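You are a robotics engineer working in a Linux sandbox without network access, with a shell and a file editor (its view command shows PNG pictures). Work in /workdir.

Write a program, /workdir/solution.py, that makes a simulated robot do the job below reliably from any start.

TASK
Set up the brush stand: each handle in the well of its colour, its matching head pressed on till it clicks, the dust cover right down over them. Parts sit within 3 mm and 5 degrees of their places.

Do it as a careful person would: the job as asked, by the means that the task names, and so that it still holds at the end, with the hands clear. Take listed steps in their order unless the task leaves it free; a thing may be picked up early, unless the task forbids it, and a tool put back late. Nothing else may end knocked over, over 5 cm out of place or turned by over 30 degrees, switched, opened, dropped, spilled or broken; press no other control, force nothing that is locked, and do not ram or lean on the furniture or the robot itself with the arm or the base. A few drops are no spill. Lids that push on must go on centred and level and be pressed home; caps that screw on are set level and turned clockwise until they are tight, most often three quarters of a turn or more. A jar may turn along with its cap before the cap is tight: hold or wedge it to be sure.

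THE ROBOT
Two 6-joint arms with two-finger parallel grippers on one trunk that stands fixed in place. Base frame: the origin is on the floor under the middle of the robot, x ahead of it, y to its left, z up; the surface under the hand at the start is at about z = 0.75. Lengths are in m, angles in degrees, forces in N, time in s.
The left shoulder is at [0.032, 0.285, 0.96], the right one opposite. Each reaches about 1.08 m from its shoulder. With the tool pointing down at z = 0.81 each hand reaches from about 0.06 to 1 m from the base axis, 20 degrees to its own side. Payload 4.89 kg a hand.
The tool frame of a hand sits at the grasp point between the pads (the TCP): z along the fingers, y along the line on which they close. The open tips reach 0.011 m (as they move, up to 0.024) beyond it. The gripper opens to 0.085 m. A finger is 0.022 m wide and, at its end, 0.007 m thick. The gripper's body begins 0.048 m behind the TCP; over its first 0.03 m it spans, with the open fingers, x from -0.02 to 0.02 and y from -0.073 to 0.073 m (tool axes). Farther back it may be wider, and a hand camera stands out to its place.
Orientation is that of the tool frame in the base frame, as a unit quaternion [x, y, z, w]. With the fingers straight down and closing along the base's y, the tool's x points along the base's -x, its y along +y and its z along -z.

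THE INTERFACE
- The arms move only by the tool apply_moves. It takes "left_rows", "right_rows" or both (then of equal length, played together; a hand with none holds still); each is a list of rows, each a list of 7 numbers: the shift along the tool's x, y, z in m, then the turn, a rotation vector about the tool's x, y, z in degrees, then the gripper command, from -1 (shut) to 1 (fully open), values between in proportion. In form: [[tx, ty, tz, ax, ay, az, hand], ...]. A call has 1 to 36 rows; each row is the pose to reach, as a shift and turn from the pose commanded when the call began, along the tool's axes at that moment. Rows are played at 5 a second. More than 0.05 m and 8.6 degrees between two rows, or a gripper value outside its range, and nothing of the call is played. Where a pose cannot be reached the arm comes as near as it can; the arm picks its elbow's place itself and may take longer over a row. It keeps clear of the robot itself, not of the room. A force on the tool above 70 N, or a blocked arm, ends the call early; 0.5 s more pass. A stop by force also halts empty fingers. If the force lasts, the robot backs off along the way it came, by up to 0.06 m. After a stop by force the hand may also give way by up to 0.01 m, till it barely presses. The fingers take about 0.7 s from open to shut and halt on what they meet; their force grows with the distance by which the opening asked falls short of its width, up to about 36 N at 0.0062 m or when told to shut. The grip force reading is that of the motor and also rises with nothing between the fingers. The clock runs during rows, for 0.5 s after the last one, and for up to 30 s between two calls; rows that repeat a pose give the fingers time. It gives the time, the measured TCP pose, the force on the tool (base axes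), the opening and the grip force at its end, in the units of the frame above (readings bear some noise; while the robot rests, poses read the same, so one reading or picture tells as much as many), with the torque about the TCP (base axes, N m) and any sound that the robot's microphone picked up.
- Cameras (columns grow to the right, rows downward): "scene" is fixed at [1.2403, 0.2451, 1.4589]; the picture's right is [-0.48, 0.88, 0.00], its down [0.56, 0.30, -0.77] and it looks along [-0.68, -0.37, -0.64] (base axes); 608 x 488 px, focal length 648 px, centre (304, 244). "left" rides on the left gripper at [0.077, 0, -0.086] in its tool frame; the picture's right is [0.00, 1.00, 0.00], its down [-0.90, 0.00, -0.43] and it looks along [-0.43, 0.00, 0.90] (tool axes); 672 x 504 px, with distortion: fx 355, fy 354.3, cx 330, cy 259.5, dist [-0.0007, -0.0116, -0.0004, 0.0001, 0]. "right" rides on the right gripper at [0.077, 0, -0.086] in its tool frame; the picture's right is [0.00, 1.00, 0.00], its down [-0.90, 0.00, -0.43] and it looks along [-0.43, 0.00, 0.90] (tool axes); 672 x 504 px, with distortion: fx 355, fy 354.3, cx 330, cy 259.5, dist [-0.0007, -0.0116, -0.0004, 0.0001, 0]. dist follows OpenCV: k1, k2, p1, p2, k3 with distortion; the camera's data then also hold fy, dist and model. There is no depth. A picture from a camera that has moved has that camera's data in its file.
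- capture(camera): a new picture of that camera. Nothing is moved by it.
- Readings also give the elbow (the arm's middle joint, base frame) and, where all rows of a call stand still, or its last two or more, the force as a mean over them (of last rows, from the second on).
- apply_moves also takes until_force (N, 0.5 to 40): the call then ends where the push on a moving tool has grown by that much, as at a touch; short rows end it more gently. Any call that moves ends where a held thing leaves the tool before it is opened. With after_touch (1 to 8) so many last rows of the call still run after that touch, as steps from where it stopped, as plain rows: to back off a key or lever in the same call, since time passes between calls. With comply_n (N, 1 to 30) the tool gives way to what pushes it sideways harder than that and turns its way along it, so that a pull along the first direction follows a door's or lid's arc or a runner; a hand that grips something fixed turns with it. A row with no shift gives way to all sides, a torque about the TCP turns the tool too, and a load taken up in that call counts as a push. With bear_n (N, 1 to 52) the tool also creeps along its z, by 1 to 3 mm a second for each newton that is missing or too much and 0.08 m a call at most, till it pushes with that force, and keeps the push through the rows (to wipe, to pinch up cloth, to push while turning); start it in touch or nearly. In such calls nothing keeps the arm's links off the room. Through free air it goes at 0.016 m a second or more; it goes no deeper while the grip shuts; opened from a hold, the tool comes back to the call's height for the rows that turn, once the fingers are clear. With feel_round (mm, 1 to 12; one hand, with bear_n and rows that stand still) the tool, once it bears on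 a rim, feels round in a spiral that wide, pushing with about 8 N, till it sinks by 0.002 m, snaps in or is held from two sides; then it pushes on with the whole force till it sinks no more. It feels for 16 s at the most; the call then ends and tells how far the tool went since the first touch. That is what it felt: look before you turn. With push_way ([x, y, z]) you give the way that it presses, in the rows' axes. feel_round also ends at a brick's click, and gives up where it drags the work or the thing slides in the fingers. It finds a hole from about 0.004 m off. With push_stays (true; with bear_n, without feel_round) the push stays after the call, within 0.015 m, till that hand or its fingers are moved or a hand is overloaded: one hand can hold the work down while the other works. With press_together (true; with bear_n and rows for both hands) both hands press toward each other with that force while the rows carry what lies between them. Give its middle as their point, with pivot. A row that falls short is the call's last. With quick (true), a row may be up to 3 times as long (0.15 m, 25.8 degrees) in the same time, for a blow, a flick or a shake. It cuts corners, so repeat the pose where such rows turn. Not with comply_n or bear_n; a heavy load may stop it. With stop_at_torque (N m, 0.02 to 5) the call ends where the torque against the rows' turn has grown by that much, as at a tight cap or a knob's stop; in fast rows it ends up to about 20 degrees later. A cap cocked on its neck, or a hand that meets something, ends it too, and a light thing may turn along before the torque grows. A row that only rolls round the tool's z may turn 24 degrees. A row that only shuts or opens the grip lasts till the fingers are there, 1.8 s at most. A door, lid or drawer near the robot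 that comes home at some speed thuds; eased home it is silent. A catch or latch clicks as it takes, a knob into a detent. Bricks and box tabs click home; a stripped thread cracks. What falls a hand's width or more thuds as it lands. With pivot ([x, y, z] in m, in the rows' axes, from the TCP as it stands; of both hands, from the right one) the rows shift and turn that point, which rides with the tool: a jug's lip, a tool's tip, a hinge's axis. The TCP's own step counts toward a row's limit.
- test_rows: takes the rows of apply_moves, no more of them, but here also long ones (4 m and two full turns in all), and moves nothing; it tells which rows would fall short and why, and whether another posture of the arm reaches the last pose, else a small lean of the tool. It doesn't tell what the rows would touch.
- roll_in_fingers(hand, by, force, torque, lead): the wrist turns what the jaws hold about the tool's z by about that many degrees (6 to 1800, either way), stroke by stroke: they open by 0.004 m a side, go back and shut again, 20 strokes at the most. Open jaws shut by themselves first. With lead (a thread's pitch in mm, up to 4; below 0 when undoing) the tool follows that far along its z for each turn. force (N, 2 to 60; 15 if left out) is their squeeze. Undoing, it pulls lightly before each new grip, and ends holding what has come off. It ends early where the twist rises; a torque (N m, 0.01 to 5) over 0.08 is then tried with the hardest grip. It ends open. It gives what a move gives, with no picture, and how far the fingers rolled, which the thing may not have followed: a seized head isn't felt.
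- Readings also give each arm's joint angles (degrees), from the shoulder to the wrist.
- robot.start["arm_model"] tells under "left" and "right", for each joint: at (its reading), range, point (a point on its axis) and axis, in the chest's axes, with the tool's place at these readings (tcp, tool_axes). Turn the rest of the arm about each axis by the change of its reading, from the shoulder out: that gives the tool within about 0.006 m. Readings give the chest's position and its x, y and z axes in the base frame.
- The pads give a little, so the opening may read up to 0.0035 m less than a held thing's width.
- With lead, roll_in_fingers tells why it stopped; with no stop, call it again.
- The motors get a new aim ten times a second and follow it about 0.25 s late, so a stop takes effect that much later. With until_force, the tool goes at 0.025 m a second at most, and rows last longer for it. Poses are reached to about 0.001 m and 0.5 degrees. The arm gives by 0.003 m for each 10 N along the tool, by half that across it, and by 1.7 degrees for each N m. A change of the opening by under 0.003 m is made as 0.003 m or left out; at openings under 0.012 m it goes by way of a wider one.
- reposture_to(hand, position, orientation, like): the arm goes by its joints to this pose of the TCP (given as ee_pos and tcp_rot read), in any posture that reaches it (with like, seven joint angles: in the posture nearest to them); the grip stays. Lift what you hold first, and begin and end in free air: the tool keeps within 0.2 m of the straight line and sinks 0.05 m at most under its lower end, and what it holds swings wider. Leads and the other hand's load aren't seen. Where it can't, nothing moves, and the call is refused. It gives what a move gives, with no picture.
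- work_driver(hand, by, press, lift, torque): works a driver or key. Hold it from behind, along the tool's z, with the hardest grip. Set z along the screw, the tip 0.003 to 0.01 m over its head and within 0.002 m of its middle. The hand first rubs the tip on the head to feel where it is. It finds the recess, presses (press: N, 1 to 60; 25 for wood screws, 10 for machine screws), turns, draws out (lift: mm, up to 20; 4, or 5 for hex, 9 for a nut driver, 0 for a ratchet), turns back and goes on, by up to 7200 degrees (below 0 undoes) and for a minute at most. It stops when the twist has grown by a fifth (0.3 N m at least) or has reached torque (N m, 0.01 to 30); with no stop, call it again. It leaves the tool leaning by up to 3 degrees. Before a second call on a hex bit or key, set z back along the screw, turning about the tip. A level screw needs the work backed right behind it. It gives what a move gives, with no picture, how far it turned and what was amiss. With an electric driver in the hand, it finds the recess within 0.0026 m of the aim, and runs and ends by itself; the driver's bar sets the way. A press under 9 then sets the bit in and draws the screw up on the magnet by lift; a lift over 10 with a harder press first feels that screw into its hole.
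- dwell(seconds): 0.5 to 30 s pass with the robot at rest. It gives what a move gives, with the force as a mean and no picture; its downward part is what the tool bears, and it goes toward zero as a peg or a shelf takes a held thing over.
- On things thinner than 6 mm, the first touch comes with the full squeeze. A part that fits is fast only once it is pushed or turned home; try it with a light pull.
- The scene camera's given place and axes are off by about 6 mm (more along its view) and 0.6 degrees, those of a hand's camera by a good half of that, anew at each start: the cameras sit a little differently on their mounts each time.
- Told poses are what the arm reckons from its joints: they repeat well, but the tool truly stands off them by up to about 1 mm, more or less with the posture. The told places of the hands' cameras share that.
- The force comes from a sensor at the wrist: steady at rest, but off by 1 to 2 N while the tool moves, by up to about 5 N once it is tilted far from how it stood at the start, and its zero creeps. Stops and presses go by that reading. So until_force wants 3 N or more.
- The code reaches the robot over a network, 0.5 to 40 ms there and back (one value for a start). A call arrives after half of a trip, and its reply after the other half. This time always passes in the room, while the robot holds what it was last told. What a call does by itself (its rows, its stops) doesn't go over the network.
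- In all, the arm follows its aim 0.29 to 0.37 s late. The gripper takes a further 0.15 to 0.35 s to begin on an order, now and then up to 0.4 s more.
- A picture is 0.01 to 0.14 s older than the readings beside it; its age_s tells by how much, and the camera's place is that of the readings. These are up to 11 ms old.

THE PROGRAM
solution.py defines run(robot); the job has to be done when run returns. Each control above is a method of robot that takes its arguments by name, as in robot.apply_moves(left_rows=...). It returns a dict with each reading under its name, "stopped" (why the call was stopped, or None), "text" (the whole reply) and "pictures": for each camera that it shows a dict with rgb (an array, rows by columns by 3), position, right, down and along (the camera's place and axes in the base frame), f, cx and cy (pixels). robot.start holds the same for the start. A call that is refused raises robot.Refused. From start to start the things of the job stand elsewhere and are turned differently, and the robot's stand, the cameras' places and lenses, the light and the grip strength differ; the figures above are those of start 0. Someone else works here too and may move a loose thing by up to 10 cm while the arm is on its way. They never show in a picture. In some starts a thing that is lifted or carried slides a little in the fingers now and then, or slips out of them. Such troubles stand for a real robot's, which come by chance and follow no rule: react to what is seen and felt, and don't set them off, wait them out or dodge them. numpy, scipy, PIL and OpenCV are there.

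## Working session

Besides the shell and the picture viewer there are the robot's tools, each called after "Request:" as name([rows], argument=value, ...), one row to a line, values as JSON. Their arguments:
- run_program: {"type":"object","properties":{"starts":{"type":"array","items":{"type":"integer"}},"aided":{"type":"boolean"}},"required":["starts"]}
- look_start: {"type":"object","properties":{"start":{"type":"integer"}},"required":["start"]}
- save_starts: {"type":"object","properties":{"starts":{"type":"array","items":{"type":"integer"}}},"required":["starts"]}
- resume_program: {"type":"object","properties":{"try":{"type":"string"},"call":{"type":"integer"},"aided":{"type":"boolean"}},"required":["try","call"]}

Start 0 reads:
time_s: 0.0
left_ee_pos: [0.5289, 0.1856, 1.0527]
left_tcp_rot: [0.0, 1.0, 0.0, 0.0]
left_force: [0.0, 0.0, 0.0]
left_moment: [0.0, 0.0, 0.0]
left_gripper_width: 0.0852
left_finger_force: 0.0
left_joint angles: [11.7, 3.4, 0.0, 99.8, 103.2, 90.0, 11.7]
left_elbow: [0.0829, 0.408, 1.384]
right_ee_pos: [0.635, -0.3171, 1.0551]
right_tcp_rot: [0.0, 1.0, 0.0, 0.0]
right_force: [0.0, 0.0, 0.0]
right_moment: [0.0, 0.0, 0.0]
right_gripper_width: 0.0852
right_finger_force: 0.1
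right_joint angles: [-3.1, 11.6, 0.0, 90.1, 101.7, 90.0, -3.1]
right_elbow: [0.1449, -0.4181, 1.376]
chest position: [-0.0, 0.0001, 0.9601]
chest axes: [[1.0, -0.0002, 0.0], [0.0002, 1.0, 0.0], [0.0, 0.0, 1.0]]
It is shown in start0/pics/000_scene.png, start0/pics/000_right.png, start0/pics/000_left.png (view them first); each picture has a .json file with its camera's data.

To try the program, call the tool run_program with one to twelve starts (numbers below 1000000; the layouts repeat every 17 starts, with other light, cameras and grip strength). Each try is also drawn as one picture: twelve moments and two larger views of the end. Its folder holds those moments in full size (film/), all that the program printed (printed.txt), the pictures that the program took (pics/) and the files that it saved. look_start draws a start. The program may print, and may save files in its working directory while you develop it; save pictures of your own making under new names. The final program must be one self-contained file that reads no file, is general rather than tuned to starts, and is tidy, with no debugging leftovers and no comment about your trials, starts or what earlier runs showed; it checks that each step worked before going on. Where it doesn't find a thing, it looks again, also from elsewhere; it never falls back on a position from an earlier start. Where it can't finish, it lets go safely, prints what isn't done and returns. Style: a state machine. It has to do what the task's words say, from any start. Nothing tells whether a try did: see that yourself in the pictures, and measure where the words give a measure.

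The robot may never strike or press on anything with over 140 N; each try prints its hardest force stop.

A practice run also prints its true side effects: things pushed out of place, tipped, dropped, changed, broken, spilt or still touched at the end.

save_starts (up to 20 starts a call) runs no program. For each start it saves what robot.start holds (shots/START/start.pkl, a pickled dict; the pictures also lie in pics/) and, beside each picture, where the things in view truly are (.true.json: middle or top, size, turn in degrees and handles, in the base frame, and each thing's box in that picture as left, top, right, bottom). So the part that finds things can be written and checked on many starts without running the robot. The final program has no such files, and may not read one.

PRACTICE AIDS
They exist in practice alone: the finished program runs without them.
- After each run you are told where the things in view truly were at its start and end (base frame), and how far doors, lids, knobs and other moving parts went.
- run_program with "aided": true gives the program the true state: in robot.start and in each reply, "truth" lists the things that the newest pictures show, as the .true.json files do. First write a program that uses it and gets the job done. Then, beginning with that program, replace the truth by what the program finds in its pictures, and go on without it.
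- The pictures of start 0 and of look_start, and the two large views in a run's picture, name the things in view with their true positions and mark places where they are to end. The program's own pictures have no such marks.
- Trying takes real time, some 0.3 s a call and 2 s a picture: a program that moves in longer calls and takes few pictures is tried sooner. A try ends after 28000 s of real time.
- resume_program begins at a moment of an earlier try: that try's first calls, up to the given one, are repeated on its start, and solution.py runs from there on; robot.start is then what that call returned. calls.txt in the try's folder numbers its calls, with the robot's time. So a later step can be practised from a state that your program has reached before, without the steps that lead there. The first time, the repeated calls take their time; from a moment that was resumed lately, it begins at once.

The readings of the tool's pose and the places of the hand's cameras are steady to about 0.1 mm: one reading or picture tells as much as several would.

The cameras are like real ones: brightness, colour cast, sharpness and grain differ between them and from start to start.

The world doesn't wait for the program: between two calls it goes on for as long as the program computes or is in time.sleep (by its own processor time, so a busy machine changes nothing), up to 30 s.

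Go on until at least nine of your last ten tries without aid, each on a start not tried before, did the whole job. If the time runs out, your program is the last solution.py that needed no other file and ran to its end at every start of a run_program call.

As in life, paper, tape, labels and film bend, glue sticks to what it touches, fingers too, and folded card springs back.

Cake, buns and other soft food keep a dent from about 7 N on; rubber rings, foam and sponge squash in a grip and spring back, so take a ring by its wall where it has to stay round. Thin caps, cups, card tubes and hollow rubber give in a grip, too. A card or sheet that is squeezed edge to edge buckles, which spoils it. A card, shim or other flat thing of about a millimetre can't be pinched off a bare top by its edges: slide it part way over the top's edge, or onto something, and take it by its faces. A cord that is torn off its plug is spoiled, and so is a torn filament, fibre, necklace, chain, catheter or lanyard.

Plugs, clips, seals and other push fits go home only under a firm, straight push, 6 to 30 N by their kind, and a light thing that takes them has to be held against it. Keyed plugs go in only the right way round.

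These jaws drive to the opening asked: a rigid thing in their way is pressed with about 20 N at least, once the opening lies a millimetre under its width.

```bash
cd /workdir; ls -laR . | head -50; cat start0/pics/*.json; nproc; free -g; python3 -c "import numpy, scipy, cv2, PIL; print(numpy.__version__, scipy.__version__, cv2.__version__, PIL.__version__)"; python3 --version
```

```text
.:
total 16
drwxr-xr-x  4 agent agent 4096 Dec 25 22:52 .
drwxr-xr-x 22 root  root  4096 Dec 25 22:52 ..
drwxr-xr-x  2 agent agent 4096 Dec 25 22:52 pics
drwxr-xr-x  3 agent agent 4096 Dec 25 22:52 start0

./pics:
total 8
drwxr-xr-x 2 agent agent 4096 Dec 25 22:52 .
drwxr-xr-x 4 agent agent 4096 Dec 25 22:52 ..

./start0:
total 12
drwxr-xr-x 3 agent agent 4096 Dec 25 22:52 .
drwxr-xr-x 4 agent agent 4096 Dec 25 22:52 ..
drwxr-xr-x 2 agent agent 4096 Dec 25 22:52 pics

./start0/pics:
total 1372
drwxr-xr-x 2 agent agent   4096 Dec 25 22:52 .
drwxr-xr-x 3 agent agent   4096 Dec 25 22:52 ..
-rw-r--r-- 1 agent agent    275 Jan  1  1970 000_left.json
-rw-r--r-- 1 agent agent 476214 Jan  1  1970 000_left.png
-rw-r--r-- 1 agent agent    278 Jan  1  1970 000_right.json
-rw-r--r-- 1 agent agent 498642 Jan  1  1970 000_right.png
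-rw-r--r-- 1 agent agent    198 Jan  1  1970 000_scene.json
-rw-r--r-- 1 agent agent 402677 Jan  1  1970 000_scene.png
{"position": [0.4522, 0.1872, 1.1398], "right": [0.0001, 1.0, -0.0011], "down": [0.9029, 0.0004, 0.4299], "along": [0.4299, -0.001, -0.9029], "f": 355.0, "cx": 330.0, "cy": 259.5, "fy": 354.3, "dist": [-0.0007, -0.0116, -0.0004, 0.0001, 0], "model": "radial", "age_s": 0.024}{"position": [0.5599, -0.3172, 1.1418], "right": [-0.0001, 1.0, -0.0013], "down": [0.9029, 0.0007, 0.4297], "along": [0.4297, -0.0012, -0.9029], "f": 355.0, "cx": 330.0, "cy": 259.5, "fy": 354.3, "dist": [-0.0007, -0.0116, -0.0004, 0.0001, 0], "model": "radial", "age_s": 0.031}{"position": [1.2403, 0.2451, 1.4589], "right": [-0.4784, 0.8782, 0.0], "down": [0.5587, 0.3043, -0.7715], "along": [-0.6775, -0.3691, -0.6362], "f": 647.7, "cx": 304.0, "cy": 244.0, "age_s": 0.041}2
               total        used        free      shared  buff/cache   available
Mem:               3           0           3           0           0           3
Swap:              0           0           0
2.3.5 1.16.1 4.12.0 12.3.0
Python 3.13.15
```

View /workdir/start0/pics/000_scene.png

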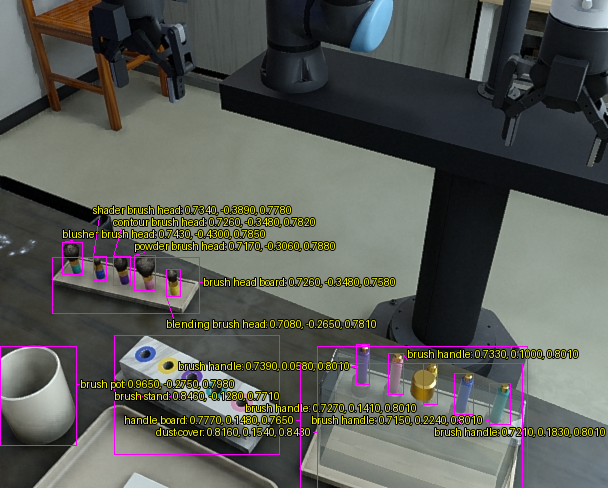

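View /workdir/start0/pics/000_right.png

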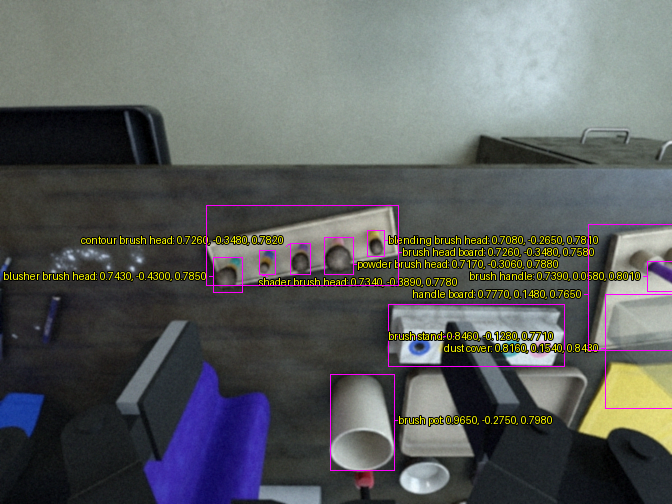

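View /workdir/start0/pics/000_left.png

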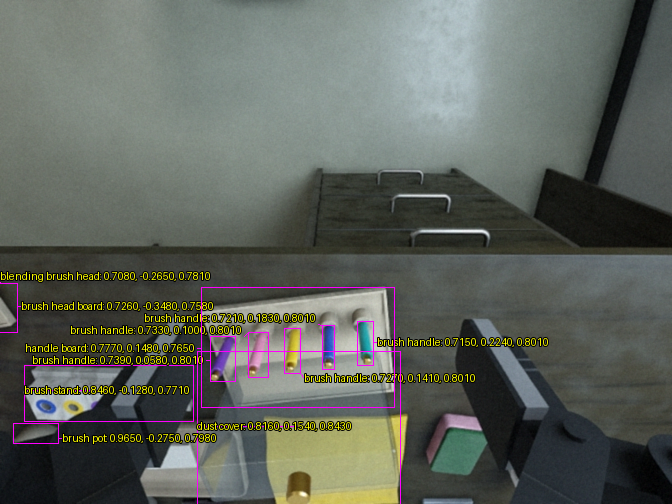

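Request:
save_starts(starts=[0,1,2,3,4,5,6,7,8,9,10,11,12,13,14,15,16])

```text
shots/0: start.pkl, pics/000_scene.true.json, pics/000_right.true.json, pics/000_left.true.json
shots/1: start.pkl, pics/000_scene.true.json, pics/000_right.true.json, pics/000_left.true.json
shots/2: start.pkl, pics/000_scene.true.json, pics/000_right.true.json, pics/000_left.true.json
shots/3: start.pkl, pics/000_scene.true.json, pics/000_right.true.json, pics/000_left.true.json
shots/4: start.pkl, pics/000_scene.true.json, pics/000_right.true.json, pics/000_left.true.json
shots/5: start.pkl, pics/000_scene.true.json, pics/000_right.true.json, pics/000_left.true.json
shots/6: start.pkl, pics/000_scene.true.json, pics/000_right.true.json, pics/000_left.true.json
shots/7: start.pkl, pics/000_scene.true.json, pics/000_right.true.json, pics/000_left.true.json
shots/8: start.pkl, pics/000_scene.true.json, pics/000_right.true.json, pics/000_left.true.json
shots/9: start.pkl, pics/000_scene.true.json, pics/000_right.true.json, pics/000_left.true.json
shots/10: start.pkl, pics/000_scene.true.json, pics/000_right.true.json, pics/000_left.true.json
shots/11: start.pkl, pics/000_scene.true.json, pics/000_right.true.json, pics/000_left.true.json
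shots/12: start.pkl, pics/000_scene.true.json, pics/000_right.true.json, pics/000_left.true.json
shots/13: start.pkl, pics/000_scene.true.json, pics/000_right.true.json, pics/000_left.true.json
shots/14: start.pkl, pics/000_scene.true.json, pics/000_right.true.json, pics/000_left.true.json
shots/15: start.pkl, pics/000_scene.true.json, pics/000_right.true.json, pics/000_left.true.json
shots/16: start.pkl, pics/000_scene.true.json, pics/000_right.true.json, pics/000_left.true.json
```

```bash
cd /workdir; ls -R shots/0; cat shots/0/pics/000_scene.true.json; echo; python3 -c "
import pickle
s=pickle.load(open('shots/0/start.pkl','rb'))
for k,v in s.items():
    if k=='pictures':
        for c,p in v.items(): print(c,{a:(b if a!='rgb' else b.shape) for a,b in p.items()})
    else: print(k,':',v)
"
```

```text
shots/0:
pics
start.pkl

shots/0/pics:
000_left.json
000_left.png
000_left.true.json
000_right.json
000_right.png
000_right.true.json
000_scene.json
000_scene.png
000_scene.true.json
{"time_s": 0.0, "things": [{"name": "brush stand", "centre": [0.846, -0.128, 0.771], "size": [0.214, 0.07, 0.042], "yaw": -91.0, "tilt": 0, "foot_top_z": [0.75, 0.792], "box": [114, 335, 279, 454]}, {"name": "brush handle", "centre": [0.733, 0.1, 0.801], "size": [0.013, 0.013, 0.087], "yaw": 98.0, "tilt": 0, "foot_top_z": [0.758, 0.845], "box": [388, 353, 403, 394]}, {"name": "brush handle", "centre": [0.715, 0.224, 0.801], "size": [0.013, 0.013, 0.087], "yaw": 98.0, "tilt": 0, "foot_top_z": [0.758, 0.845], "box": [489, 383, 510, 424]}, {"name": "brush handle", "centre": [0.739, 0.058, 0.801], "size": [0.013, 0.013, 0.087], "yaw": 98.0, "tilt": 0, "foot_top_z": [0.758, 0.845], "box": [356, 344, 369, 384]}, {"name": "brush handle", "centre": [0.727, 0.141, 0.801], "size": [0.013, 0.013, 0.087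], "yaw": 98.0, "tilt": 0, "foot_top_z": [0.758, 0.845], "box": [423, 363, 437, 404]}, {"name": "brush handle", "centre": [0.721, 0.183, 0.801], "size": [0.013, 0.013, 0.087], "yaw": 98.0, "tilt": 0, "foot_top_z": [0.758, 0.845], "box": [454, 373, 473, 414]}, {"name": "dust cover", "centre": [0.816, 0.154, 0.843], "size": [0.204, 0.06, 0.17], "yaw": 98.0, "tilt": 0, "foot_top_z": [0.758, 0.928], "box": [317, 346, 527, 488]}, {"name": "powder brush head", "centre": [0.717, -0.306, 0.788], "size": [0.031, 0.031, 0.06], "yaw": 102.0, "tilt": 0, "foot_top_z": [0.758, 0.818], "box": [134, 255, 155, 290]}, {"name": "blusher brush head", "centre": [0.743, -0.43, 0.785], "size": [0.025, 0.025, 0.055], "yaw": 102.0, "tilt": 0, "foot_top_z": [0.758, 0.813], "box": [62, 242, 82, 274]}, {"name": "contour brush head", "centre": [0.726, -0.348, 0.782], "size": [0.021, 0.021, 0.049], "yaw": 102.0, "tilt": 0, "foot_top_z": [0.758, 0.807], "box": [113, 256, 130, 285]}, {"name": "blending brush head", "centre": [0.708, -0.265, 0.781], "size": [0.015, 0.015, 0.047], "yaw": 102.0, "tilt": 0, "foot_top_z": [0.758, 0.805], "box": [166, 269, 180, 296]}, {"name": "shader brush head", "centre": [0.734, -0.389, 0.778], "size": [0.014, 0.014, 0.041], "yaw": 102.0, "tilt": 0, "foot_top_z": [0.758, 0.799], "box": [93, 256, 106, 280]}, {"name": "brush head board", "centre": [0.726, -0.348, 0.758], "size": [0.22, 0.06, 0.016], "yaw": -78.0, "tilt": 0, "foot_top_z": [0.75, 0.766], "box": [52, 257, 199, 313]}, {"name": "handle board", "centre": [0.777, 0.148, 0.765], "size": [0.235, 0.17, 0.03], "yaw": -82.0, "tilt": 0, "foot_top_z": [0.75, 0.78], "box": [300, 363, 522, 488]}, {"name": "brush pot", "centre": [0.965, -0.275, 0.798], "size": [0.08, 0.078, 0.095], "yaw": -90.0, "tilt": 0, "foot_top_z": [0.75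, 0.845], "box": [0, 346, 76, 445]}]}
stopped : None
text : time_s: 0.0
left_ee_pos: [0.5289, 0.1856, 1.0527]
left_tcp_rot: [0.0, 1.0, 0.0, 0.0]
left_force: [0.0, 0.0, 0.0]
left_moment: [0.0, 0.0, 0.0]
left_gripper_width: 0.0852
left_finger_force: 0.0
left_joint angles: [11.7, 3.4, 0.0, 99.8, 103.2, 90.0, 11.7]
left_elbow: [0.0829, 0.408, 1.384]
right_ee_pos: [0.635, -0.3171, 1.0551]
right_tcp_rot: [0.0, 1.0, 0.0, 0.0]
right_force: [0.0, 0.0, 0.0]
right_moment: [0.0, 0.0, 0.0]
right_gripper_width: 0.0852
right_finger_force: 0.1
right_joint angles: [-3.1, 11.6, 0.0, 90.1, 101.7, 90.0, -3.1]
right_elbow: [0.1449, -0.4181, 1.376]
chest position: [-0.0, 0.0001, 0.9601]
chest axes: [[1.0, -0.0002, 0.0], [0.0002, 1.0, 0.0], [0.0, 0.0, 1.0]]
time_s : 0.0
left_ee_pos : [0.5289, 0.1856, 1.0527]
left_tcp_rot : [0.0, 1.0, 0.0, 0.0]
left_force : [0.0, 0.0, 0.0]
left_moment : [0.0, 0.0, 0.0]
left_gripper_width : 0.0852
left_finger_force : 0.0
left_joint angles : [11.7, 3.4, 0.0, 99.8, 103.2, 90.0, 11.7]
left_elbow : [0.0829, 0.408, 1.384]
right_ee_pos : [0.635, -0.3171, 1.0551]
right_tcp_rot : [0.0, 1.0, 0.0, 0.0]
right_force : [0.0, 0.0, 0.0]
right_moment : [0.0, 0.0, 0.0]
right_gripper_width : 0.0852
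right_finger_force : 0.1
right_joint angles : [-3.1, 11.6, 0.0, 90.1, 101.7, 90.0, -3.1]
right_elbow : [0.1449, -0.4181, 1.376]
chest position : [-0.0, 0.0001, 0.9601]
chest axes : [[1.0, -0.0002, 0.0], [0.0002, 1.0, 0.0], [0.0, 0.0, 1.0]]
scene {'position': array([1.2403, 0.2451, 1.4589]), 'right': array([-0.4784,  0.8782,  0.    ]), 'down': array([ 0.5587,  0.3043, -0.7715]), 'along': array([-0.6775, -0.3691, -0.6362]), 'f': 647.7, 'cx': 304.0, 'cy': 244.0, 'age_s': 0.041, 'rgb': (488, 608, 3)}
right {'position': array([ 0.5599, -0.3172,  1.1418]), 'right': array([-1.0e-04,  1.0e+00, -1.3e-03]), 'down': array([9.029e-01, 7.000e-04, 4.297e-01]), 'along': array([ 0.4297, -0.0012, -0.9029]), 'f': 355.0, 'cx': 330.0, 'cy': 259.5, 'fy': 354.3, 'dist': array([-0.0007, -0.0116, -0.0004,  0.0001,  0.    ]), 'model': 'radial', 'age_s': 0.031, 'rgb': (504, 672, 3)}
left {'position': array([0.4522, 0.1872, 1.1398]), 'right': array([ 1.0e-04,  1.0e+00, -1.1e-03]), 'down': array([9.029e-01, 4.000e-04, 4.299e-01]), 'along': array([ 0.4299, -0.001 , -0.9029]), 'f': 355.0, 'cx': 330.0, 'cy': 259.5, 'fy': 354.3, 'dist': array([-0.0007, -0.0116, -0.0004,  0.0001,  0.    ]), 'model': 'radial', 'age_s': 0.024, 'rgb': (504, 672, 3)}
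arm_model : {'left': {'at': [11.73, 3.38, 0.0, 99.78, 103.17, 90.0, 11.71], 'range': [[-170.0, 170.0], [-95.0, 112.0], [0.0, 0.0], [2.0, 164.0], [-66.0, 273.0], [-170.0, 170.0], [-175.0, 175.0]], 'point': [[0.06, 0.42, 0.0], [0.032, 0.2849, 0.0], [0.032, 0.2849, 0.0], [0.0831, 0.4081, 0.4243], [0.4568, 0.3305, 0.335], [0.431, 0.2061, 0.335], [0.529, 0.1858, 0.235]], 'axis': [[0.0, 0.0, -1.0], [0.2032, 0.9791, 0.0], [0.0, 0.0, 0.0], [0.2032, 0.9791, 0.0], [-0.2032, -0.9791, 0.0], [0.9791, -0.2032, 0.0001], [-0.0001, 0.0, 1.0]], 'slides': [False, False, False, False, False, False, False], 'tcp': [0.529, 0.1858, 0.093], 'tool_axes': [[-1.0, 0.0004, -0.0001], [0.0004, 1.0, 0.0], [0.0001, 0.0, -1.0]]}, 'right': {'at': [-3.09, 11.55, 0.0, 90.14, 101.68, 90.01, -3.08], 'range': [[-170.0, 170.0], [-95.0, 112.0], [0.0, 0.0], [2.0, 164.0], [-66.0, 273.0], [-170.0, 170.0], [-175.0, 175.0]], 'point': [[0.06, -0.42, 0.0], [0.0674, -0.2822, 0.0], [0.0674, -0.2822, 0.0], [0.1454, -0.4176, 0.4164], [0.5287, -0.4383, 0.3369], [0.5355, -0.3115, 0.3369], [0.6354, -0.3169, 0.2369]], 'axis': [[0.0, 0.0, 1.0], [0.0539, 0.9985, 0.0], [0.0, 0.0, 0.0], [0.0539, 0.9985, 0.0], [-0.0539, -0.9985, 0.0], [-0.9985, 0.0539, 0.0003], [-0.0003, -0.0002, -1.0]], 'slides': [False, False, False, False, False, False, False], 'tcp': [0.6353, -0.3169, 0.0949], 'tool_axes': [[-1.0, 0.0002, 0.0003], [0.0002, 1.0, -0.0002], [-0.0003, -0.0002, -1.0]]}}
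```

```bash
cd /workdir; python3 -c "
import json,pickle
for s in range(17):
    T={}
    print('---',s)
    st=pickle.load(open(f'shots/{s}/start.pkl','rb'))
    print(st['left_ee_pos'],st['right_ee_pos'],st['pictures']['scene']['position'],st['pictures']['scene']['along'],st['pictures']['scene']['f'], st['chest position'])
    for c in ['scene','left','right']:
        for t in json.load(open(f'shots/{s}/pics/000_{c}.true.json'))['things']:
            T.setdefault((t['name'],tuple(t['centre'])),[t,''])[1]+=c[0]
    for (n,c),(t,v) in sorted(T.items()):
        print(f'{n:22s}',c,t['size'],t['yaw'],t['foot_top_z'],v)
" > all_truth.txt; head -100 all_truth.txt; grep -E "^---|^\[|stand|board|cover|pot" all_truth.txt | tail -n +43
```

```text
--- 0
[0.5289, 0.1856, 1.0527] [0.635, -0.3171, 1.0551] [1.2403 0.2451 1.4589] [-0.6775 -0.3691 -0.6362] 647.7 [-0.0, 0.0001, 0.9601]
blending brush head    (0.708, -0.265, 0.781) [0.015, 0.015, 0.047] 102.0 [0.758, 0.805] slr
blusher brush head     (0.743, -0.43, 0.785) [0.025, 0.025, 0.055] 102.0 [0.758, 0.813] slr
brush handle           (0.715, 0.224, 0.801) [0.013, 0.013, 0.087] 98.0 [0.758, 0.845] slr
brush handle           (0.721, 0.183, 0.801) [0.013, 0.013, 0.087] 98.0 [0.758, 0.845] slr
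brush handle           (0.727, 0.141, 0.801) [0.013, 0.013, 0.087] 98.0 [0.758, 0.845] slr
brush handle           (0.733, 0.1, 0.801) [0.013, 0.013, 0.087] 98.0 [0.758, 0.845] slr
brush handle           (0.739, 0.058, 0.801) [0.013, 0.013, 0.087] 98.0 [0.758, 0.845] slr
brush head board       (0.726, -0.348, 0.758) [0.22, 0.06, 0.016] -78.0 [0.75, 0.766] slr
brush pot              (0.965, -0.275, 0.798) [0.08, 0.078, 0.095] -90.0 [0.75, 0.845] slr
brush stand            (0.846, -0.128, 0.771) [0.214, 0.07, 0.042] -91.0 [0.75, 0.792] slr
contour brush head     (0.726, -0.348, 0.782) [0.021, 0.021, 0.049] 102.0 [0.758, 0.807] slr
dust cover             (0.816, 0.154, 0.843) [0.204, 0.06, 0.17] 98.0 [0.758, 0.928] slr
handle board           (0.777, 0.148, 0.765) [0.235, 0.17, 0.03] -82.0 [0.75, 0.78] slr
powder brush head      (0.717, -0.306, 0.788) [0.031, 0.031, 0.06] 102.0 [0.758, 0.818] slr
shader brush head      (0.734, -0.389, 0.778) [0.014, 0.014, 0.041] 102.0 [0.758, 0.799] slr
--- 1
[0.6228, 0.2666, 1.0895] [0.6622, -0.2826, 1.0455] [0.9463 0.6575 1.3489] [-0.2847 -0.7603 -0.5838] 579.3 [-0.0002, 0.0, 0.96]
blending brush head    (0.709, -0.191, 0.757) [0.015, 0.015, 0.047] -11.0 [0.749, 0.766] slr
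blusher brush head     (0.793, -0.349, 0.785) [0.025, 0.025, 0.055] 90.0 [0.758, 0.813] slr
brush handle           (0.775, 0.139, 0.801) [0.013, 0.013, 0.087] 89.0 [0.758, 0.845] slr
brush handle           (0.776, 0.181, 0.801) [0.013, 0.013, 0.087] 89.0 [0.758, 0.845] slr
brush handle           (0.777, 0.223, 0.801) [0.013, 0.013, 0.087] 89.0 [0.758, 0.845] slr
brush handle           (0.778, 0.265, 0.801) [0.013, 0.013, 0.087] 89.0 [0.758, 0.845] slr
brush handle           (0.779, 0.307, 0.801) [0.013, 0.013, 0.087] 89.0 [0.758, 0.845] slr
brush head board       (0.793, -0.265, 0.758) [0.22, 0.06, 0.016] -90.0 [0.75, 0.766] slr
brush pot              (1.015, -0.175, 0.798) [0.08, 0.078, 0.095] -90.0 [0.75, 0.845] slr
brush stand            (0.895, -0.106, 0.771) [0.214, 0.07, 0.042] 98.0 [0.75, 0.792] slr
contour brush head     (0.793, -0.265, 0.782) [0.021, 0.021, 0.049] 90.0 [0.758, 0.807] slr
dust cover             (0.867, 0.221, 0.843) [0.204, 0.06, 0.17] 89.0 [0.758, 0.928] slr
handle board           (0.827, 0.222, 0.765) [0.235, 0.17, 0.03] -91.0 [0.75, 0.78] slr
powder brush head      (0.793, -0.223, 0.788) [0.031, 0.031, 0.06] 90.0 [0.758, 0.818] slr
shader brush head      (0.753, -0.289, 0.757) [0.014, 0.014, 0.041] -165.0 [0.746, 0.768] slr
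--- 2
[0.5273, 0.1909, 1.0549] [0.5529, -0.2658, 1.0146] [0.9099 0.5887 1.4006] [-0.281  -0.7322 -0.6204] 567.9 [0.0, 0.0, 0.9598]
blending brush head    (0.807, -0.245, 0.757) [0.015, 0.015, 0.047] 93.0 [0.747, 0.768] slr
blusher brush head     (0.795, -0.503, 0.766) [0.025, 0.025, 0.055] -124.0 [0.742, 0.791] slr
brush handle           (0.744, 0.076, 0.801) [0.013, 0.013, 0.087] 88.0 [0.758, 0.845] slr
brush handle           (0.745, 0.118, 0.801) [0.013, 0.013, 0.087] 88.0 [0.758, 0.845] slr
brush handle           (0.747, 0.16, 0.801) [0.013, 0.013, 0.087] 88.0 [0.758, 0.845] slr
brush handle           (0.748, 0.202, 0.801) [0.013, 0.013, 0.087] 88.0 [0.758, 0.845] slr
brush handle           (0.75, 0.244, 0.801) [0.013, 0.013, 0.087] 88.0 [0.758, 0.845] slr
brush head board       (0.77, -0.375, 0.758) [0.22, 0.06, 0.016] -88.0 [0.75, 0.766] slr
brush stand            (0.898, -0.156, 0.771) [0.214, 0.07, 0.042] -94.0 [0.75, 0.792] slr
contour brush head     (0.77, -0.375, 0.782) [0.021, 0.021, 0.049] 92.0 [0.758, 0.807] slr
dust cover             (0.837, 0.157, 0.843) [0.204, 0.06, 0.17] 88.0 [0.758, 0.928] slr
handle board           (0.797, 0.158, 0.765) [0.235, 0.17, 0.03] -92.0 [0.75, 0.78] slr
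powder brush head      (0.769, -0.333, 0.788) [0.031, 0.031, 0.06] 92.0 [0.758, 0.818] slr
shader brush head      (0.782, -0.41, 0.765) [0.014, 0.014, 0.041] -13.0 [0.755, 0.774] slr
--- 3
[0.5384, 0.1547, 1.0858] [0.6523, -0.3292, 1.0147] [1.0026 0.5254 1.5207] [-0.3423 -0.5868 -0.7339] 582.0 [0.0001, 0.0, 0.9599]
blending brush head    (0.761, -0.19, 0.781) [0.015, 0.015, 0.047] 101.0 [0.758, 0.805] slr
blusher brush head     (0.793, -0.355, 0.785) [0.025, 0.025, 0.055] 101.0 [0.758, 0.813] slr
brush handle           (0.737, 0.139, 0.801) [0.013, 0.013, 0.087] 86.0 [0.758, 0.845] slr
brush handle           (0.74, 0.181, 0.801) [0.013, 0.013, 0.087] 86.0 [0.758, 0.845] slr
brush handle           (0.743, 0.223, 0.801) [0.013, 0.013, 0.087] 86.0 [0.758, 0.845] slr
brush handle           (0.746, 0.265, 0.801) [0.013, 0.013, 0.087] 86.0 [0.758, 0.845] slr
brush handle           (0.748, 0.307, 0.801) [0.013, 0.013, 0.087] 86.0 [0.758, 0.845] slr
brush head board       (0.777, -0.272, 0.758) [0.22, 0.06, 0.016] -79.0 [0.75, 0.766] slr
brush stand            (0.892, -0.142, 0.771) [0.214, 0.07, 0.042] 98.0 [0.75, 0.792] slr
contour brush head     (0.777, -0.272, 0.782) [0.021, 0.021, 0.049] 101.0 [0.758, 0.807] slr
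dust cover             (0.833, 0.217, 0.843) [0.204, 0.06, 0.17] 86.0 [0.758, 0.928] slr
eyebrow pencil cap     (0.855, -0.573, 0.755) [0.01, 0.01, 0.025] 54.0 [0.75, 0.76] slr
handle board           (0.793, 0.22, 0.765) [0.235, 0.17, 0.03] -94.0 [0.75, 0.78] slrTraceback (most recent call last):
  File "<string>", line 12, in <module>
    print(f'{n:22s}',c,t['size'],t['yaw'],t['foot_top_z'],v)
                       ~^^^^^^^^
KeyError: 'size'
```

```bash
cd /workdir; mkdir -p view; python3 -c "
import pickle, numpy as np, cv2
from PIL import Image
ims=[]
for s in range(17):
    st=pickle.load(open(f'shots/{s}/start.pkl','rb'))
    im=st['pictures']['scene']['rgb'].copy()
    cv2.putText(im,str(s),(5,25),0,0.9,(255,255,0),2)
    ims.append(cv2.resize(im,(608,488)))
ims.append(ims[0]*0)
for k in range(3):
    sub=ims[k*6:k*6+6]
    Image.fromarray(np.vstack([np.hstack(sub[:3]),np.hstack(sub[3:])])).save(f'view/scenes{k}.png')
"
```

```text
(no output)
```

```bash
cd /workdir; cat > alltruth.py <<'E'
import json,pickle
for s in range(17):
    T={}
    print('---',s)
    st=pickle.load(open(f'shots/{s}/start.pkl','rb'))
    print(st['left_ee_pos'],st['right_ee_pos'],st['pictures']['scene']['position'],st['pictures']['scene']['along'],st['pictures']['scene']['f'])
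    for c in ['scene','left','right']:
        for t in json.load(open(f'shots/{s}/pics/000_{c}.true.json'))['things']:
            T.setdefault((t['name'],tuple(t.get('centre',t.get('top',())))),[t,''])[1]+=c[0]
    for (n,c),(t,v) in sorted(T.items()):
        if 'size' not in t: print('   ',t); continue
        print(f'{n:20s}',c,t['size'],t['yaw'],t['tilt'],t['foot_top_z'],v)
E
python3 alltruth.py > all_truth.txt; grep -E "^---|^\[|stand|board|cover|pot|^   " all_truth.txt | tail -n +20 | cut -c1-150
```

```text
handle board         (0.797, 0.158, 0.765) [0.235, 0.17, 0.03] -92.0 0 [0.75, 0.78] slr
--- 3
[0.5384, 0.1547, 1.0858] [0.6523, -0.3292, 1.0147] [1.0026 0.5254 1.5207] [-0.3423 -0.5868 -0.7339] 582.0
brush head board     (0.777, -0.272, 0.758) [0.22, 0.06, 0.016] -79.0 0 [0.75, 0.766] slr
brush stand          (0.892, -0.142, 0.771) [0.214, 0.07, 0.042] 98.0 0 [0.75, 0.792] slr
dust cover           (0.833, 0.217, 0.843) [0.204, 0.06, 0.17] 86.0 0 [0.758, 0.928] slr
handle board         (0.793, 0.22, 0.765) [0.235, 0.17, 0.03] -94.0 0 [0.75, 0.78] slr
    {'name': 'pencil drawer', 'centre': [0.75, -0.559, 0.691], 'handles': [[0.622, -0.565, 0.705]], 'moves': 'slides', 'axis': [-1.0, 0.0, 0.0], 'now'
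--- 4
[0.6281, 0.3524, 1.0572] [0.5817, -0.1326, 1.1048] [0.8165 0.7903 1.3986] [-0.2747 -0.7464 -0.6061] 573.7
brush head board     (0.644, -0.202, 0.758) [0.22, 0.06, 0.016] -78.0 0 [0.75, 0.766] slr
brush pot            (0.865, -0.075, 0.798) [0.08, 0.078, 0.095] -90.0 0 [0.75, 0.845] slr
brush stand          (0.752, 0.07, 0.771) [0.214, 0.07, 0.042] -86.0 0 [0.75, 0.792] slr
dust cover           (0.721, 0.376, 0.843) [0.204, 0.06, 0.17] 99.0 0 [0.758, 0.928] slr
handle board         (0.681, 0.37, 0.765) [0.235, 0.17, 0.03] -81.0 0 [0.75, 0.78] slr
    {'name': 'microfibre cloth', 'centre': [0.917, 0.393, 0.753], 'corners': [[1.027, 0.289, 0.753], [1.021, 0.506, 0.754], [0.801, 0.502, 0.753], [0.
--- 5
[0.6163, 0.1808, 1.0239] [0.5904, -0.2674, 1.0442] [1.0786 0.7447 1.6587] [-0.3685 -0.6653 -0.6493] 670.4
brush head board     (0.723, -0.39, 0.758) [0.22, 0.06, 0.016] -95.0 0 [0.75, 0.766] slr
brush stand          (0.801, -0.123, 0.771) [0.214, 0.07, 0.042] -84.0 0 [0.75, 0.792] slr
dust cover           (0.812, 0.147, 0.843) [0.204, 0.06, 0.17] 87.0 0 [0.758, 0.928] slr
handle board         (0.772, 0.15, 0.765) [0.235, 0.17, 0.03] -93.0 0 [0.75, 0.78] slr
--- 6
[0.5673, 0.2188, 1.017] [0.6303, -0.1826, 1.0603] [ 0.9513 -0.5028  1.5379] [-0.2856  0.557  -0.7799] 490.3
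brush head board     (0.796, -0.23, 0.758) [0.22, 0.06, 0.016] -89.0 0 [0.75, 0.766] slr
brush stand          (0.89, 0.022, 0.771) [0.214, 0.07, 0.042] -88.0 0 [0.75, 0.792] slr
dust cover           (0.88, 0.265, 0.843) [0.204, 0.06, 0.17] 91.0 0 [0.758, 0.928] slr
handle board         (0.84, 0.264, 0.765) [0.235, 0.17, 0.03] -89.0 0 [0.75, 0.78] slr
--- 7
[0.5871, 0.0862, 1.0396] [0.525, -0.3421, 1.0319] [0.89   0.4735 1.4855] [-0.2907 -0.644  -0.7076] 596.9
brush head board     (0.743, -0.365, 0.758) [0.22, 0.06, 0.016] -90.0 0 [0.75, 0.766] slr
brush stand          (0.827, -0.209, 0.771) [0.214, 0.07, 0.042] -91.0 0 [0.75, 0.792] slr
dust cover           (0.794, 0.102, 0.843) [0.204, 0.06, 0.17] 91.0 0 [0.758, 0.928] slr
handle board         (0.754, 0.101, 0.765) [0.235, 0.17, 0.03] -89.0 0 [0.75, 0.78] slr
--- 8
[0.6073, 0.2371, 1.0301] [0.5341, -0.1702, 1.0694] [ 1.1797 -0.069   1.605 ] [-0.6205  0.085  -0.7796] 576.7
brush head board     (0.667, -0.284, 0.758) [0.22, 0.06, 0.016] -89.0 0 [0.75, 0.766] slr
brush stand          (0.76, -0.023, 0.771) [0.214, 0.07, 0.042] -85.0 0 [0.75, 0.792] slr
dust cover           (0.754, 0.257, 0.843) [0.204, 0.06, 0.17] 98.0 0 [0.758, 0.928] slr
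handle board         (0.715, 0.251, 0.765) [0.235, 0.17, 0.03] -82.0 0 [0.75, 0.78] slr
--- 9
[0.5417, 0.1447, 1.0875] [0.6667, -0.3539, 1.0099] [0.6204 0.431  1.6296] [ 0.151  -0.533  -0.8325] 531.0
brush head board     (0.803, -0.318, 0.758) [0.22, 0.06, 0.016] -97.0 0 [0.75, 0.766] slr
brush pot            (1.015, -0.225, 0.798) [0.08, 0.078, 0.095] -90.0 0 [0.75, 0.845] slr
brush stand          (0.867, -0.075, 0.771) [0.214, 0.07, 0.042] 86.0 0 [0.75, 0.792] slr
dust cover           (0.865, 0.196, 0.843) [0.204, 0.06, 0.17] 101.0 0 [0.758, 0.928] slr
    {'name': 'pencil drawer', 'centre': [0.75, -0.609, 0.691], 'handles': [[0.622, -0.615, 0.705]], 'moves': 'slides', 'axis': [-1.0, 0.0, 0.0], 'now'
--- 10
[0.5337, 0.1722, 1.0975] [0.4926, -0.2673, 1.0693] [0.7885 0.6336 1.4035] [-0.2249 -0.7468 -0.6259] 557.4
brush head board     (0.696, -0.335, 0.758) [0.22, 0.06, 0.016] -102.0 0 [0.75, 0.766] slr
brush stand          (0.732, -0.059, 0.771) [0.214, 0.07, 0.042] -43.0 0 [0.75, 0.792] slr
dust cover           (0.765, 0.206, 0.843) [0.204, 0.06, 0.17] 95.0 0 [0.758, 0.928] slr
handle board         (0.726, 0.203, 0.765) [0.235, 0.17, 0.03] -85.0 0 [0.75, 0.78] slr
--- 11
[0.5154, 0.2211, 1.0735] [0.5362, -0.163, 1.0849] [0.7043 0.6883 1.4591] [-0.032  -0.7369 -0.6752] 517.0
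brush head board     (0.809, -0.3, 0.758) [0.22, 0.06, 0.016] -75.0 0 [0.75, 0.766] slr
brush stand          (0.865, -0.017, 0.771) [0.214, 0.07, 0.042] 107.0 0 [0.75, 0.792] slr
dust cover           (0.832, 0.271, 0.843) [0.204, 0.06, 0.17] 89.0 0 [0.758, 0.928] slr
handle board         (0.792, 0.272, 0.765) [0.235, 0.17, 0.03] -91.0 0 [0.75, 0.78] slr
--- 12
[0.3807, 0.6258, 1.0389] [0.6828, -0.3182, 1.0525] [1.1685 0.8588 1.4807] [-0.5666 -0.6033 -0.5612] 481.9
brush head board     (0.865, -0.266, 0.758) [0.22, 0.06, 0.016] -82.0 0 [0.75, 0.766] slr
brush stand          (0.89, -0.021, 0.771) [0.214, 0.07, 0.042] -91.0 0 [0.75, 0.792] slr
dust cover           (0.936, 0.263, 0.843) [0.204, 0.06, 0.17] 86.0 0 [0.758, 0.928] slr
    {'name': 'pencil drawer', 'centre': [0.8, -0.559, 0.691], 'handles': [[0.672, -0.565, 0.705]], 'moves': 'slides', 'axis': [-1.0, 0.0, 0.0], 'now':
--- 13
[0.704, 0.3124, 1.0351] [0.5333, -0.2918, 1.0495] [1.1616 0.0328 1.576 ] [-0.6311 -0.0502 -0.7741] 539.4
brush head board     (0.663, -0.331, 0.758) [0.22, 0.06, 0.016] -97.0 0 [0.75, 0.766] slr
brush stand          (0.783, -0.062, 0.771) [0.214, 0.07, 0.042] -93.0 0 [0.75, 0.792] slr
dust cover           (0.785, 0.199, 0.843) [0.204, 0.06, 0.17] 83.0 0 [0.758, 0.928] slr
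handle board         (0.745, 0.204, 0.765) [0.235, 0.17, 0.03] -97.0 0 [0.75, 0.78] slr
    {'name': 'sponge', 'centre': [0.9, 0.43, 0.766], 'corners': [[0.949, 0.452, 0.753], [0.861, 0.467, 0.753], [0.851, 0.408, 0.767], [0.939, 0.393, 0
--- 14
[0.5949, 0.2352, 1.0087] [0.6072, -0.2796, 1.1115] [0.8218 0.6451 1.404 ] [-0.1327 -0.7732 -0.6202] 574.3
brush head board     (0.795, -0.315, 0.758) [0.22, 0.06, 0.016] -106.0 0 [0.75, 0.766] slr
brush stand          (0.832, -0.09, 0.771) [0.214, 0.07, 0.042] -25.0 0 [0.75, 0.792] slr
dust cover           (0.875, 0.183, 0.843) [0.204, 0.06, 0.17] 94.0 0 [0.758, 0.928] slr
handle board         (0.836, 0.18, 0.765) [0.235, 0.17, 0.03] -86.0 0 [0.75, 0.78] slr
--- 15
[0.5956, 0.1649, 1.1003] [0.6985, -0.3198, 1.0281] [0.7897 0.6335 1.3753] [-0.0811 -0.809  -0.5822] 569.4
brush head board     (0.825, -0.406, 0.758) [0.22, 0.06, 0.016] -110.0 0 [0.75, 0.766] slr
brush pot            (1.015, -0.275, 0.798) [0.08, 0.078, 0.095] -90.0 0 [0.75, 0.845] slr
brush stand          (0.881, -0.14, 0.771) [0.214, 0.07, 0.042] -89.0 0 [0.75, 0.792] slr
dust cover           (0.862, 0.174, 0.843) [0.204, 0.06, 0.17] 107.0 0 [0.758, 0.928] slr
handle board         (0.824, 0.162, 0.765) [0.235, 0.17, 0.03] -73.0 0 [0.75, 0.78] slr
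--- 16
[0.5303, 0.1824, 1.0231] [0.522, -0.3124, 1.0779] [1.1966 0.3395 1.4721] [-0.5867 -0.4713 -0.6585] 593.0
brush head board     (0.792, -0.377, 0.758) [0.22, 0.06, 0.016] -83.0 0 [0.75, 0.766] slr
brush stand          (0.901, -0.211, 0.771) [0.214, 0.07, 0.042] -92.0 0 [0.75, 0.792] slr
dust cover           (0.878, 0.129, 0.843) [0.204, 0.06, 0.17] 84.0 0 [0.758, 0.928] slr
handle board         (0.838, 0.133, 0.765) [0.235, 0.17, 0.03] -96.0 0 [0.75, 0.78] slr
```

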